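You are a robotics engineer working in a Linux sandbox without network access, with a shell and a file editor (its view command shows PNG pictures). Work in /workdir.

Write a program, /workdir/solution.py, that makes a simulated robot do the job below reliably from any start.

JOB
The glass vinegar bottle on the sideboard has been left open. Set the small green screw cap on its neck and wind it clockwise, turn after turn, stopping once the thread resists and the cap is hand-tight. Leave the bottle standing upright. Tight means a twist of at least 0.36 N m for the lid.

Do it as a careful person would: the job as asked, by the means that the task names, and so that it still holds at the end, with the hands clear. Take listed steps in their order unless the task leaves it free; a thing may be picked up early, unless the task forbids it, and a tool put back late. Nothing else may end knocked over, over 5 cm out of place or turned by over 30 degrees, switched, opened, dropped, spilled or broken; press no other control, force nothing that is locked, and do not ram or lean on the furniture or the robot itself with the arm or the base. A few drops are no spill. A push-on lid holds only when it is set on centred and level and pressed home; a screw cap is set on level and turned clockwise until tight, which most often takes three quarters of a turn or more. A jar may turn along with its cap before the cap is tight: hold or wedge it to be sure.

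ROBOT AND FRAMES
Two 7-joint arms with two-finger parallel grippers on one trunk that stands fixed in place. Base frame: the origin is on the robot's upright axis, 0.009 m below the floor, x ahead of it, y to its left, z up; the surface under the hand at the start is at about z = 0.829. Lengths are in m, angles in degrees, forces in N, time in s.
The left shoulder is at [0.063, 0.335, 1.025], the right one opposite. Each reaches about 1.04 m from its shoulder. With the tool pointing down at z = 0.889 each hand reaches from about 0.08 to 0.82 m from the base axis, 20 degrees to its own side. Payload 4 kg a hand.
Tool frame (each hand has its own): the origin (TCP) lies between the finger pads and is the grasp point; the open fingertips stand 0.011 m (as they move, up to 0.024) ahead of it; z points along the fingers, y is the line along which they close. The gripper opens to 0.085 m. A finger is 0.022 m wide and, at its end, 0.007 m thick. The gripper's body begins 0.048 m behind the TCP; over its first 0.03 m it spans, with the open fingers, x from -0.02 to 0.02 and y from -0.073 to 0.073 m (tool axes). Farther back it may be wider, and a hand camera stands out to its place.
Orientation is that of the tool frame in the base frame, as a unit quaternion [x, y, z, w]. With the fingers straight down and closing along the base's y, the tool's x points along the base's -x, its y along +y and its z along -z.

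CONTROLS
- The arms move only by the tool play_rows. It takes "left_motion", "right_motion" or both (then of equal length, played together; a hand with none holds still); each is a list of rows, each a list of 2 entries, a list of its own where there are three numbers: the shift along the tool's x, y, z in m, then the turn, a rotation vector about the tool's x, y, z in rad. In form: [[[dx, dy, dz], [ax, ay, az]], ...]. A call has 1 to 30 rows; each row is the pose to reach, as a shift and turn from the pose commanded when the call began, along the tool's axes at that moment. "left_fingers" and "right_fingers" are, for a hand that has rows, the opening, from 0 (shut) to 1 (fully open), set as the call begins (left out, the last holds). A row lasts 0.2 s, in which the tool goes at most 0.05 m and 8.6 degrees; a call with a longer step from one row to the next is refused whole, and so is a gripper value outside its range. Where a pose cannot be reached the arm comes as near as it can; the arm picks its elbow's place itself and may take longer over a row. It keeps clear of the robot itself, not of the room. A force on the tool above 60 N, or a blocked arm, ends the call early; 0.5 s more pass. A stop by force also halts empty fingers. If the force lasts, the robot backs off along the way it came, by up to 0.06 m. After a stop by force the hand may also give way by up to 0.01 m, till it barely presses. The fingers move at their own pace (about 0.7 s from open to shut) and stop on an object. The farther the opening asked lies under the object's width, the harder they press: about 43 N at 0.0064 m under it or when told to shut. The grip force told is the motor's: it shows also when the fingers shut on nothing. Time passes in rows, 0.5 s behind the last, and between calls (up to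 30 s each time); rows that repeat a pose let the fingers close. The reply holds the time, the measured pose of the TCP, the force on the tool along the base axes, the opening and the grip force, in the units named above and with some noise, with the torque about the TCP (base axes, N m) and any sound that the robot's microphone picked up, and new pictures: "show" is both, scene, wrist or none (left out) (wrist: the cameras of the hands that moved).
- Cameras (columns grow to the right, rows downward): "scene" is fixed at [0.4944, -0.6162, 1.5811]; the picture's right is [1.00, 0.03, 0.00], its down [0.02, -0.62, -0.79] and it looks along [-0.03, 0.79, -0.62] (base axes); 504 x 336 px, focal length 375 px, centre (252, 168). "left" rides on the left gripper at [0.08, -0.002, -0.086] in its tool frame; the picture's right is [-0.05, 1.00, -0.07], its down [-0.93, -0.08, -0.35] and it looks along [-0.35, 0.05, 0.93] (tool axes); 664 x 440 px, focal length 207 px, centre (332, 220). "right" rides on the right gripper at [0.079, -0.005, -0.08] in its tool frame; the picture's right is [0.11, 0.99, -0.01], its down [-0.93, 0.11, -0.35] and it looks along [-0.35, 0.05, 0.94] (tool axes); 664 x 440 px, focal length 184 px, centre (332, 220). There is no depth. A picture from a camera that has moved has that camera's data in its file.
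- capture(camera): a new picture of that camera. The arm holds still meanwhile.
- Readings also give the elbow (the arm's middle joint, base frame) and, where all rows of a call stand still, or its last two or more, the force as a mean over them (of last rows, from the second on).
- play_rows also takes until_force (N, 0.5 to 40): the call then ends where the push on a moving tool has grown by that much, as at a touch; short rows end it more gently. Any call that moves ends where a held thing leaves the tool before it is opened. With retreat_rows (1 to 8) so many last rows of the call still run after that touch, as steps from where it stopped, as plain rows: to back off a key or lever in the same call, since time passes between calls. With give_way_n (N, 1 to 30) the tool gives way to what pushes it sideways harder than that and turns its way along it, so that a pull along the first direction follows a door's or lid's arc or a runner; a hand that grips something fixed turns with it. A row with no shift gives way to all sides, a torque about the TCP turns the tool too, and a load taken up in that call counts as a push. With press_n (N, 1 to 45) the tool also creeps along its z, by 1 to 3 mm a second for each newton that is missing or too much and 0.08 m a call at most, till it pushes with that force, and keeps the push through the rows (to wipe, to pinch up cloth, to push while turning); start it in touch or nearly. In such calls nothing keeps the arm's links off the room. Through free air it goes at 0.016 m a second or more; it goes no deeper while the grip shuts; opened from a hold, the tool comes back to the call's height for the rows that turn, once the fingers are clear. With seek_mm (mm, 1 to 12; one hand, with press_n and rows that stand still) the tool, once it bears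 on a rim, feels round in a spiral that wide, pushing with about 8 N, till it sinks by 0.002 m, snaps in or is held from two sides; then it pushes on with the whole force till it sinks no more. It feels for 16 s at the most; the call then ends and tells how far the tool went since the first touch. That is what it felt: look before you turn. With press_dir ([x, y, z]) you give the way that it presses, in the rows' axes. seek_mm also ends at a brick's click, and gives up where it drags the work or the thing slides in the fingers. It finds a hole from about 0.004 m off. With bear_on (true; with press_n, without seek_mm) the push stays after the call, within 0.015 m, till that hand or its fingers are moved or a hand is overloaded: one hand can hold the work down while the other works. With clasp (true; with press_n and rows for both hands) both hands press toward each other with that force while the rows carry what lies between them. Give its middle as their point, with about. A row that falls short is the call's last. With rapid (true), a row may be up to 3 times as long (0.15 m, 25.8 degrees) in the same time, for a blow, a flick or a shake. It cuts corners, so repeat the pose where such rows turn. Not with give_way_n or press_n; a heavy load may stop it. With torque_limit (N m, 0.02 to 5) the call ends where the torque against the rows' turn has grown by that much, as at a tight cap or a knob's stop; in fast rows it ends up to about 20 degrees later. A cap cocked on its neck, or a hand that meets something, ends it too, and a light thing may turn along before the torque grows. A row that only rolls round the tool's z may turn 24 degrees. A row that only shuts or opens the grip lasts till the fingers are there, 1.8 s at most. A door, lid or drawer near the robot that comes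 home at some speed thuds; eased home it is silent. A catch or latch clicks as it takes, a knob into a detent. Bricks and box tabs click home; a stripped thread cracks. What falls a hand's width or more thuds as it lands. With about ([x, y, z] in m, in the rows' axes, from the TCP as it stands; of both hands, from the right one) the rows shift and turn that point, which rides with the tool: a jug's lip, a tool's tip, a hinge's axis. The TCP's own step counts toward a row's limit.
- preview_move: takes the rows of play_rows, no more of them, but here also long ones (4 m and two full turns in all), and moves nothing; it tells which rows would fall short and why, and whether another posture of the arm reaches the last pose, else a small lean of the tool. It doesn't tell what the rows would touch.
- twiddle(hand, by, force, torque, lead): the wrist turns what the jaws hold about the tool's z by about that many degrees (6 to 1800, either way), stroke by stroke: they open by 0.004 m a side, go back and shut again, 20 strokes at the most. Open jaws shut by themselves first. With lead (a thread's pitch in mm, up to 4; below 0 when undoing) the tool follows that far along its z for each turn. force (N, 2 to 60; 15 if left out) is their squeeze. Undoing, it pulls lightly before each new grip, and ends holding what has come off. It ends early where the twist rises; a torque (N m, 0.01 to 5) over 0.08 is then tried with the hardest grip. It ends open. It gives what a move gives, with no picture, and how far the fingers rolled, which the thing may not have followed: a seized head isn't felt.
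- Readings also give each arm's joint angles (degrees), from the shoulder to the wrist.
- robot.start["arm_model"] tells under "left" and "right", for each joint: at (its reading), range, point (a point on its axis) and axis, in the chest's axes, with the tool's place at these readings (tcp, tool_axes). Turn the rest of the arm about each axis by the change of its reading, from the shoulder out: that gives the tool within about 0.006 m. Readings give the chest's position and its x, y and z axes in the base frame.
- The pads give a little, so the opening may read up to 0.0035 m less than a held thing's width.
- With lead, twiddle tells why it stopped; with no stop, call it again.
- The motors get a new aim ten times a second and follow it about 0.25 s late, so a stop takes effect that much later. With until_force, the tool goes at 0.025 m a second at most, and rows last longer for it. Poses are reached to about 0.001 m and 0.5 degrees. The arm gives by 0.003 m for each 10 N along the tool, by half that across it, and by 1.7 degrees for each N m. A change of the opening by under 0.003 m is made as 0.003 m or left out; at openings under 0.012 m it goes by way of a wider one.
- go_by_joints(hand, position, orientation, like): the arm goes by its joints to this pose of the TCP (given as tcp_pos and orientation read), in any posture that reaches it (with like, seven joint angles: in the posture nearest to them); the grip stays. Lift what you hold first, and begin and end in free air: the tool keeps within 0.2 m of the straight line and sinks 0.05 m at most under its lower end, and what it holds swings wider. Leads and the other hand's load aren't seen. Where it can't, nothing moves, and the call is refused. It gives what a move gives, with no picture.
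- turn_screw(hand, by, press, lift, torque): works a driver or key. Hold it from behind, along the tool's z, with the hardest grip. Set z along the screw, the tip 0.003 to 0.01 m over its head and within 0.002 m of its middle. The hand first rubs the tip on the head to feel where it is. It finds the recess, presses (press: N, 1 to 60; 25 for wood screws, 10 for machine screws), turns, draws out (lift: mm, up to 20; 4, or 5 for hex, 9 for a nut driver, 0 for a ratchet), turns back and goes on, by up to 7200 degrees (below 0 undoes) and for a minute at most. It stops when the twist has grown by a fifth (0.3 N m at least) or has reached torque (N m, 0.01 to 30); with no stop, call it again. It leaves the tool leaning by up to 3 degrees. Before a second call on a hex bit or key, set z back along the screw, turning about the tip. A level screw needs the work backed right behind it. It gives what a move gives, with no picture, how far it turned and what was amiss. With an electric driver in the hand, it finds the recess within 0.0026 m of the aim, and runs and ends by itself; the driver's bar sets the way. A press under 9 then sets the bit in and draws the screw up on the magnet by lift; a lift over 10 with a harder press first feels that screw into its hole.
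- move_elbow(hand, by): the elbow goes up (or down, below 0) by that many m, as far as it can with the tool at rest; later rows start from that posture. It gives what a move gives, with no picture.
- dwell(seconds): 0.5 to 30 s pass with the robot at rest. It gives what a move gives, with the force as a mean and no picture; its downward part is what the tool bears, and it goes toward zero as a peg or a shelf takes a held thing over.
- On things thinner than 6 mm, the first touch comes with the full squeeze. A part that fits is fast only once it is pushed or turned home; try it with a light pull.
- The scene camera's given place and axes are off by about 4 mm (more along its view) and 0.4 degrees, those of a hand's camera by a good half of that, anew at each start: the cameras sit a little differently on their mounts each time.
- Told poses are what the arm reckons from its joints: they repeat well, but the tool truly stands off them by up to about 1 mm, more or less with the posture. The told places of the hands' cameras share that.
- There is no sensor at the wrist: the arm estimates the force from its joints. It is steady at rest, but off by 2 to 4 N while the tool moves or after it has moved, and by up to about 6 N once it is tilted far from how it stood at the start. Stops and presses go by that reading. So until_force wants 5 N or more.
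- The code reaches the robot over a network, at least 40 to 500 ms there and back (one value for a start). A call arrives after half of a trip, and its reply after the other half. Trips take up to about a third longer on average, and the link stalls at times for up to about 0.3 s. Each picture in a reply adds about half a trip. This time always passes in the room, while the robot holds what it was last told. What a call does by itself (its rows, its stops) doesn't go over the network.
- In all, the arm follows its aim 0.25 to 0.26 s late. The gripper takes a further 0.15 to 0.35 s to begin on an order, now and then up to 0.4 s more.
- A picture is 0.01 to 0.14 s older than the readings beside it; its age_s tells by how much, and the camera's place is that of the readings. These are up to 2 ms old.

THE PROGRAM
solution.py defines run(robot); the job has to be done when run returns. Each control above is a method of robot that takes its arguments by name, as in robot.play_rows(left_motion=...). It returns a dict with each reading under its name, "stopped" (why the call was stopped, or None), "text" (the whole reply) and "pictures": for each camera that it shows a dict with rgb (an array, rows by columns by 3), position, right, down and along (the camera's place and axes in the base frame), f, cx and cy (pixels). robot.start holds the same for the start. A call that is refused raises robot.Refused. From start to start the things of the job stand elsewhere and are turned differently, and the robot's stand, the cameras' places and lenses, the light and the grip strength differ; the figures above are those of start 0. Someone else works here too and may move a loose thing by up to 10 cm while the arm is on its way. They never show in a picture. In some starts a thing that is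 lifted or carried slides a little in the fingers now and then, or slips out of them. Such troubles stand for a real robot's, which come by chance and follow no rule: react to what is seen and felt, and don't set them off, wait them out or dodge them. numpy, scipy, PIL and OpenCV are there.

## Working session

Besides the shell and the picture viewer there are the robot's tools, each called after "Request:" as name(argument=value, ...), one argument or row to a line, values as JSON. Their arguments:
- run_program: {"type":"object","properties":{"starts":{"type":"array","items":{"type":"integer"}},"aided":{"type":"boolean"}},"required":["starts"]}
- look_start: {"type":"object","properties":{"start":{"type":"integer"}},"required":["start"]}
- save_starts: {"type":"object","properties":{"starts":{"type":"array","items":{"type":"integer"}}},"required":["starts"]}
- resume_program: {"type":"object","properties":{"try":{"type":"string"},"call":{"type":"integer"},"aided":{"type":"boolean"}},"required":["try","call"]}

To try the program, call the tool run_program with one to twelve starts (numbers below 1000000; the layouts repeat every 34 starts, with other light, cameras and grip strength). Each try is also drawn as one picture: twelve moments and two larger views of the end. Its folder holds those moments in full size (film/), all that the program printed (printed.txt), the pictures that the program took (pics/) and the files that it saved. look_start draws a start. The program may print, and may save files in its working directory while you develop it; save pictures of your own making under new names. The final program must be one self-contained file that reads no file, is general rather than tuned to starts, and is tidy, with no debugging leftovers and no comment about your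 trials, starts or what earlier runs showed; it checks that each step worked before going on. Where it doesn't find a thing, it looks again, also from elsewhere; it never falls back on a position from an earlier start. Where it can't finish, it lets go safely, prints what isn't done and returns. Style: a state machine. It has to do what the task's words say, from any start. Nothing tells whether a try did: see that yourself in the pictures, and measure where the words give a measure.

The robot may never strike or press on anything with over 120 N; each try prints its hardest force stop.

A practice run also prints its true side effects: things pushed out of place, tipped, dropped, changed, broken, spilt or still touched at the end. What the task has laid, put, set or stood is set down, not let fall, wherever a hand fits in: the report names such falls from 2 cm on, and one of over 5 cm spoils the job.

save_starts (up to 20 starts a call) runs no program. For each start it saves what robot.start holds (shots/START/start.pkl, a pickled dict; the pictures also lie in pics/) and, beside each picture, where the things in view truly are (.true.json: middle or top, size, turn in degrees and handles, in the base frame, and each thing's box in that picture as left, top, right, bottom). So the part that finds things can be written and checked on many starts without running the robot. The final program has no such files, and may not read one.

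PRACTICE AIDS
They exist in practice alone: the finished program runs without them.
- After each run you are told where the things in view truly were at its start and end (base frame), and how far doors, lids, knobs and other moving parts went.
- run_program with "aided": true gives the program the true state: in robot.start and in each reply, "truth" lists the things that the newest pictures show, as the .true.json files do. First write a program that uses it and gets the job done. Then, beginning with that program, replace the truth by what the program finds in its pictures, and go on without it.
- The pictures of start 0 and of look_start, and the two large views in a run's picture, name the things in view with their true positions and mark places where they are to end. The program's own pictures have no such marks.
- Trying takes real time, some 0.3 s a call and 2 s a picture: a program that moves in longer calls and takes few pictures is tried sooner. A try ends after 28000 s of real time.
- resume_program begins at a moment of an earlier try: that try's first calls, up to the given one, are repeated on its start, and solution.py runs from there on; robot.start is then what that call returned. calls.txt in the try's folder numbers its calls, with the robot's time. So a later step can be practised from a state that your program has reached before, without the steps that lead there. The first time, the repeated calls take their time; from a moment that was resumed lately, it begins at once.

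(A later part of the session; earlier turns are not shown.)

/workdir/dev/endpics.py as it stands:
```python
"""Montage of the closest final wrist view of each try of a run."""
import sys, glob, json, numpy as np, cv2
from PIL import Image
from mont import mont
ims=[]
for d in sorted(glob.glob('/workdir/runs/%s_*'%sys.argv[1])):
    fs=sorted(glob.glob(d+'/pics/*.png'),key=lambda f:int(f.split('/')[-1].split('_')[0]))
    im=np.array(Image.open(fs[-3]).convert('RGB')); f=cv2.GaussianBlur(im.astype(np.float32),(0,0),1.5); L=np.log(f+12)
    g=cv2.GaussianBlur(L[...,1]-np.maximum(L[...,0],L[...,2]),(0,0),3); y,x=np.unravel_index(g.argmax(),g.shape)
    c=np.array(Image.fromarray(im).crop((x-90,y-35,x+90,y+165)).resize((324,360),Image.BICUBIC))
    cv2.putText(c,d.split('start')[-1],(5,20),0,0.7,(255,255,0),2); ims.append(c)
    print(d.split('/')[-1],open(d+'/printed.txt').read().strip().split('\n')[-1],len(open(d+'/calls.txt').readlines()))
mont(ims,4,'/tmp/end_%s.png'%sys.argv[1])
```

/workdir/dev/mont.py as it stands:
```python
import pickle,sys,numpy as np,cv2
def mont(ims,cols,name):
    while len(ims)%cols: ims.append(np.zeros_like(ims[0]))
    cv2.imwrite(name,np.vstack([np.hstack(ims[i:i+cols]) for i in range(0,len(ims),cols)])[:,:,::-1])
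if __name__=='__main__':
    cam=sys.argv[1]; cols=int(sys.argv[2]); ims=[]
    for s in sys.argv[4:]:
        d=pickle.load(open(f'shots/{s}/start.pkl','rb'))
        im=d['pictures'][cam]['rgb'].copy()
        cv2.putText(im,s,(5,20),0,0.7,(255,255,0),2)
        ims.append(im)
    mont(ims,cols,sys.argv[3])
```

Request:
run_program(
  starts=[71402,71405,71409,71411,71416,71419,71422,71426,71429,71433],
)

```text
start 71402: the program ran to its end; ended at 262 s after 183 calls; force stops 0; side effects: none; picture: runs/052_start71402/film.png
truly, at the start (base frame, m): condiment bottle middle [0.863, -0.021, 0.93], turned 95.0 degrees; box lid middle [0.579, -0.313, 0.921], turned -160.0 degrees
truly, at the end (base frame, m): condiment bottle middle [0.861, -0.02, 0.93], turned 90.0 degrees; box lid middle [0.579, -0.313, 0.921], turned -160.0 degrees; shoe box middle [0.579, -0.313, 0.874], turned -160.0 degrees
truly, parts that move: top sideboard drawer slides from 0 (shut) to 308 (open) mm: 0 at the start, 0 to 0 on the way, 0 at the end
The cap is wound on by 296 degrees, to a twist of 0.64 N m.

start 71405: the program ran to its end; ended at 249 s after 178 calls; force stops 0; side effects: none; picture: runs/052_start71405/film.png
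truly, at the start (base frame, m): condiment bottle middle [0.821, 0.147, 0.931], turned -50.0 degrees; box lid middle [0.48, -0.27, 0.922], turned -128.0 degrees; shoe box middle [0.48, -0.27, 0.875], turned -128.0 degrees
truly, at the end (base frame, m): condiment bottle middle [0.821, 0.146, 0.931], turned -50.0 degrees; box lid middle [0.48, -0.27, 0.922], turned -128.0 degrees; shoe box middle [0.48, -0.27, 0.875], turned -128.0 degrees
truly, parts that move: top sideboard drawer slides from 0 (shut) to 308 (open) mm: 0 at the start, 0 to 0 on the way, 0 at the end
The cap is wound on by 288 degrees, to a twist of 0.67 N m.

start 71409: the program ran to its end; ended at 234 s after 160 calls; force stops 0; side effects: none; picture: runs/052_start71409/film.png
truly, at the start (base frame, m): condiment bottle middle [0.896, 0.045, 0.936], turned 133.0 degrees; box lid middle [0.569, -0.291, 0.926], turned -106.0 degrees; shoe box middle [0.569, -0.291, 0.88], turned -106.0 degrees
truly, at the end (base frame, m): condiment bottle middle [0.896, 0.045, 0.936], turned 132.0 degrees; box lid middle [0.569, -0.291, 0.926], turned -106.0 degrees; shoe box middle [0.569, -0.291, 0.88], turned -106.0 degrees
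truly, parts that move: top sideboard drawer slides from 0 (shut) to 308 (open) mm: 0 at the start, 0 to 0 on the way, 0 at the end
The cap is wound on by 266 degrees, to a twist of 0.65 N m.

start 71411: the program ran to its end; ended at 466 s after 266 calls; force stops 0; side effects: none; picture: runs/052_start71411/film.png
truly, at the start (base frame, m): condiment bottle middle [0.744, 0.616, 0.932], turned 112.0 degrees; box lid middle [0.526, 0.111, 0.923], turned -97.0 degrees; shoe box middle [0.526, 0.111, 0.876], turned -97.0 degrees; lid middle [0.573, 0.467, 0.825], turned 85.0 degrees
truly, at the end (base frame, m): condiment bottle middle [0.742, 0.615, 0.932], turned 123.0 degrees; rolled socks middle [0.531, -0.313, 0.898], turned -12.0 degrees; rolled socks middle [0.523, -0.422, 0.886], turned 115.0 degrees; box lid middle [0.526, 0.111, 0.923], turned -97.0 degrees; lid middle [0.742, 0.615, 1.043], turned -164.0 degrees
truly, parts that move: top sideboard drawer slides from 0 (shut) to 308 (open) mm: 0 at the start, 0 to 0 on the way, 0 at the end
The cap is wound on by 300 degrees, to a twist of 0.67 N m.

start 71416: the program ran to its end; ended at 479 s after 269 calls; force stops 0; side effects: none; picture: runs/052_start71416/film.png
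truly, at the start (base frame, m): condiment bottle middle [0.634, 0.839, 0.946], turned 117.0 degrees; box lid middle [0.499, 0.218, 0.937], turned -128.0 degrees; shoe box middle [0.499, 0.218, 0.89], turned -128.0 degrees; cereal bowl middle [0.358, 0.872, 0.864], turned 137.0 degrees; rolled socks middle [0.541, -0.27, 0.9], turned 92.0 degrees
truly, at the end (base frame, m): condiment bottle middle [0.637, 0.839, 0.946], turned 120.0 degrees; box lid middle [0.499, 0.218, 0.937], turned -128.0 degrees; rolled socks middle [0.546, -0.379, 0.9], turned 122.0 degrees; rolled socks middle [0.541, -0.27, 0.9], turned 92.0 degrees; shoe box middle [0.499, 0.218, 0.89], turned -128.0 degrees
truly, parts that move: small spray bottle trigger turns from 0 (shut) to 20 (open) degrees: -0 at the start, -0 to -0 on the way, -0 at the end; top sideboard drawer slides from 0 (shut) to 308 (open) mm: 0 at the start, 0 to 0 on the way, 0 at the end
The cap is wound on by 314 degrees, to a twist of 0.53 N m.

start 71419: the program ran to its end; ended at 284 s after 179 calls; force stops 0; side effects: none; picture: runs/052_start71419/film.png
truly, at the start (base frame, m): condiment bottle middle [0.593, 0.153, 0.937], turned -88.0 degrees; lid middle [0.506, 0.279, 1.03], turned 71.0 degrees; water bottle middle [0.506, 0.279, 0.927], turned 71.0 degrees; cereal bowl middle [0.34, 0.276, 0.854], turned 34.0 degrees; lid middle [0.426, -0.195, 0.829], turned 87.0 degrees; small spray bottle trigger middle [0.449, 0.437, 1.001], turned to -0.0 degrees (shut 0.0, open 20.0); small spray bottle middle [0.42, 0.427, 0.933], turned -161.0 degrees; box lid middle [0.406, -0.486, 0.928], turned -125.0 degrees
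truly, at the end (base frame, m): condiment bottle middle [0.592, 0.154, 0.937], turned -89.0 degrees; lid middle [0.506, 0.279, 1.03], turned 71.0 degrees; lid middle [0.592, 0.154, 1.048], turned -124.0 degrees; box lid middle [0.406, -0.486, 0.928], turned -125.0 degrees; water bottle middle [0.506, 0.279, 0.927], turned 71.0 degrees; small spray bottle middle [0.42, 0.427, 0.933], turned -161.0 degrees; cereal bowl middle [0.34, 0.276, 0.854], turned 34.0 degrees; shoe box middle [0.406, -0.486, 0.881], turned -125.0 degrees
truly, parts that move: small spray bottle trigger turns from 0 (shut) to 20 (open) degrees: -0 at the start, -0 to -0 on the way, -0 at the end
The cap is wound on by 284 degrees, to a twist of 0.63 N m.

start 71422: the program ran to its end; ended at 259 s after 179 calls; force stops 0; side effects: none; picture: runs/052_start71422/film.png
truly, at the start (base frame, m): condiment bottle middle [0.774, 0.169, 0.932], turned -11.0 degrees; lid middle [0.658, 0.303, 1.026], turned 127.0 degrees; cereal bowl middle [0.523, 0.265, 0.85], turned 112.0 degrees; lid middle [0.595, -0.165, 0.825], turned 89.0 degrees; small spray bottle trigger middle [0.569, 0.477, 0.996], turned to -0.0 degrees (shut 0.0, open 20.0)
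truly, at the end (base frame, m): condiment bottle middle [0.774, 0.168, 0.932], turned -11.0 degrees; lid middle [0.658, 0.303, 1.026], turned 127.0 degrees; small spray bottle trigger middle [0.569, 0.477, 0.996], turned to -0.0 degrees (shut 0.0, open 20.0); small spray bottle middle [0.58, 0.449, 0.928], turned -69.0 degrees; box lid middle [0.647, -0.485, 0.923], turned -90.0 degrees; water bottle middle [0.658, 0.303, 0.922], turned 127.0 degrees; cereal bowl middle [0.523, 0.265, 0.85], turned 112.0 degrees; lid middle [0.774, 0.168, 1.043], turned -122.0 degrees
truly, parts that move: small spray bottle trigger turns from 0 (shut) to 20 (open) degrees: -0 at the start, -0 to -0 on the way, -0 at the end; top sideboard drawer slides from 0 (shut) to 308 (open) mm: 0 at the start, 0 to 0 on the way, 0 at the end
The cap is wound on by 281 degrees, to a twist of 0.76 N m.

start 71426: the program ran to its end; ended at 398 s after 255 calls; force stops 0; side effects: none; picture: runs/052_start71426/film.png
truly, at the start (base frame, m): condiment bottle middle [0.963, 0.295, 0.933], turned 75.0 degrees; box lid middle [0.575, -0.124, 0.924], turned -115.0 degrees; shoe box middle [0.575, -0.124, 0.877], turned -115.0 degrees
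truly, at the end (base frame, m): condiment bottle middle [0.971, 0.294, 0.933], turned 79.0 degrees; box lid middle [0.575, -0.124, 0.924], turned -115.0 degrees; rolled socks middle [0.257, -0.517, 0.886], turned 50.0 degrees
truly, parts that move: small spray bottle trigger turns from 0 (shut) to 20 (open) degrees: -0 at the start, -0 to -0 on the way, -0 at the end
The cap is wound on by 315 degrees, to a twist of 0.47 N m.

start 71429: the program ran to its end; ended at 533 s after 280 calls; force stops 0; side effects: none; picture: runs/052_start71429/film.png
truly, at the start (base frame, m): condiment bottle middle [0.727, 0.566, 0.939], turned 42.0 degrees; box lid middle [0.598, 0.172, 0.929], turned -103.0 degrees; shoe box middle [0.598, 0.172, 0.882], turned -103.0 degrees
truly, at the end (base frame, m): condiment bottle middle [0.725, 0.568, 0.939], turned 53.0 degrees; rolled socks middle [0.535, -0.307, 0.892], turned 87.0 degrees; rolled socks middle [0.53, -0.417, 0.892], turned 117.0 degrees; box lid middle [0.598, 0.172, 0.929], turned -103.0 degrees; lid middle [0.725, 0.568, 1.05], turned -155.0 degrees
MOVE_BOTTLE: the bottle has slid in the fingers
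The cap is wound on by 291 degrees, to a twist of 0.67 N m.

start 71433: the program ran to its end; ended at 290 s after 179 calls; force stops 0; side effects: none; picture: runs/052_start71433/film.png
truly, at the start (base frame, m): condiment bottle middle [0.915, 0.076, 0.946], turned -59.0 degrees; box lid middle [0.557, -0.21, 0.936], turned -90.0 degrees; shoe box middle [0.557, -0.21, 0.89], turned -90.0 degrees
truly, at the end (base frame, m): condiment bottle middle [0.914, 0.077, 0.946], turned -62.0 degrees; box lid middle [0.557, -0.21, 0.936], turned -90.0 degrees; shoe box middle [0.557, -0.21, 0.89], turned -90.0 degrees
truly, parts that move: top sideboard drawer slides from 0 (shut) to 308 (open) mm: 0 at the start, 0 to 0 on the way, 0 at the end; middle sideboard drawer slides from 0 (shut) to 308 (open) mm: 0 at the start, 0 to 0 on the way, 0 at the end
The cap is wound on by 284 degrees, to a twist of 0.65 N m.
```

```bash
cd /workdir; python3 dev/endpics.py 052; ls -la /tmp/end_052.png; cmp solution.py /tmp/final048.py && echo same; wc -l solution.py; ls -d */ | head -30
```

```text
052_start71402 The cap is wound on by 296 degrees, to a twist of 0.64 N m. 183
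052_start71405 The cap is wound on by 288 degrees, to a twist of 0.67 N m. 178
052_start71409 The cap is wound on by 266 degrees, to a twist of 0.65 N m. 160
052_start71411 The cap is wound on by 300 degrees, to a twist of 0.67 N m. 264
052_start71416 The cap is wound on by 314 degrees, to a twist of 0.53 N m. 269
052_start71419 The cap is wound on by 284 degrees, to a twist of 0.63 N m. 179
052_start71422 The cap is wound on by 281 degrees, to a twist of 0.76 N m. 179
052_start71426 The cap is wound on by 315 degrees, to a twist of 0.47 N m. 255
052_start71429 The cap is wound on by 291 degrees, to a twist of 0.67 N m. 280
052_start71433 The cap is wound on by 284 degrees, to a twist of 0.65 N m. 179
-rw-r--r-- 1 agent agent 1366492 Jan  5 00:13 /tmp/end_052.png
same
1664 solution.py
__pycache__/
dev/
pics/
runs/
shots/
src/
start0/
```

View /tmp/end_052.png

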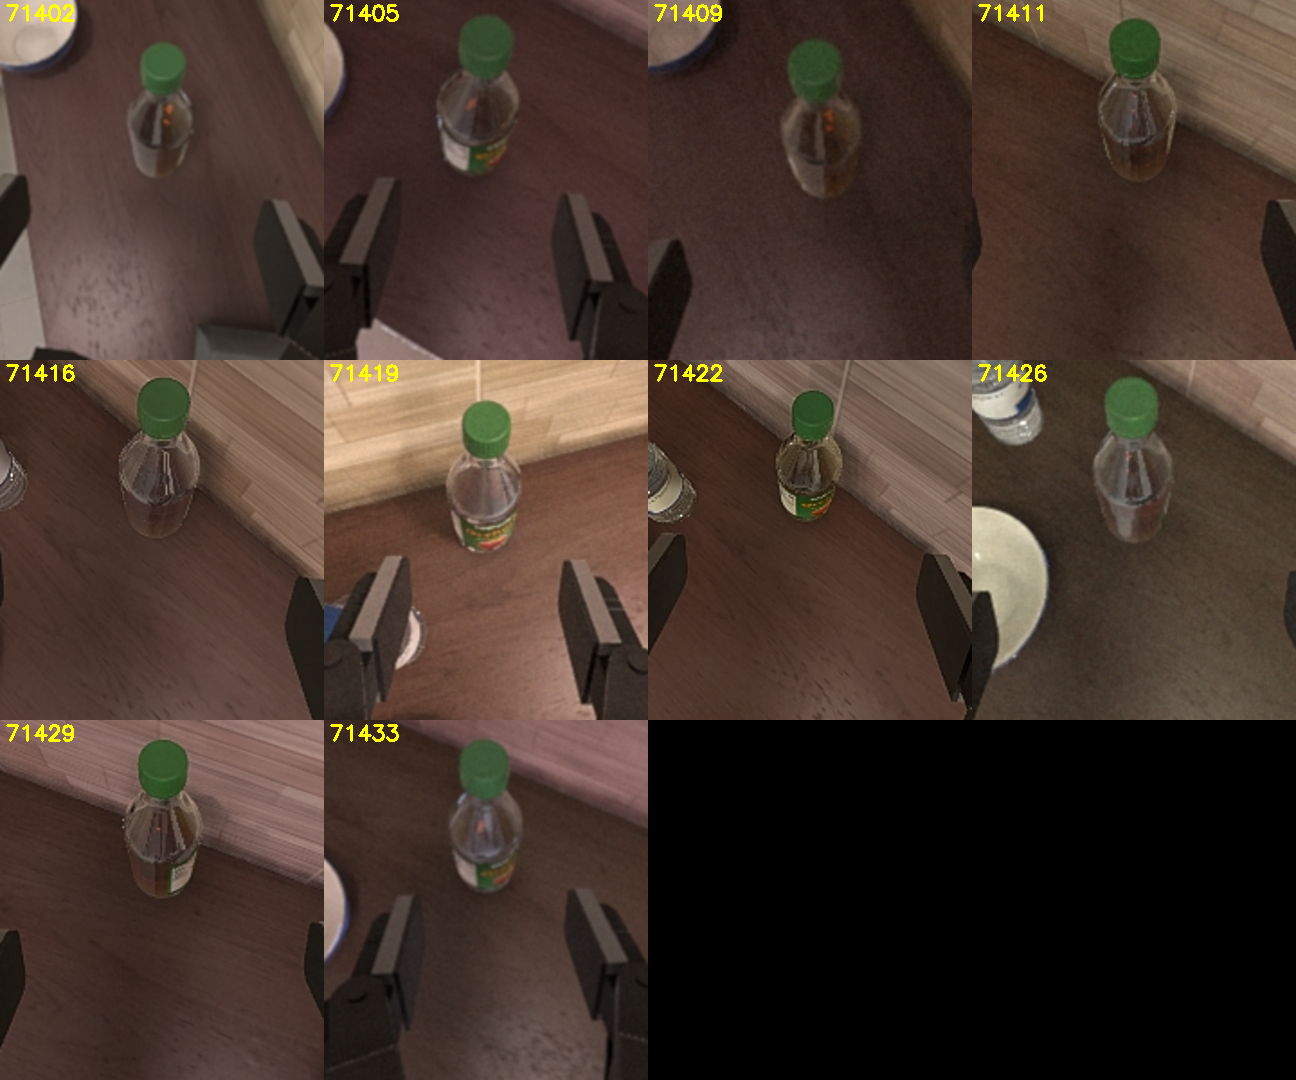

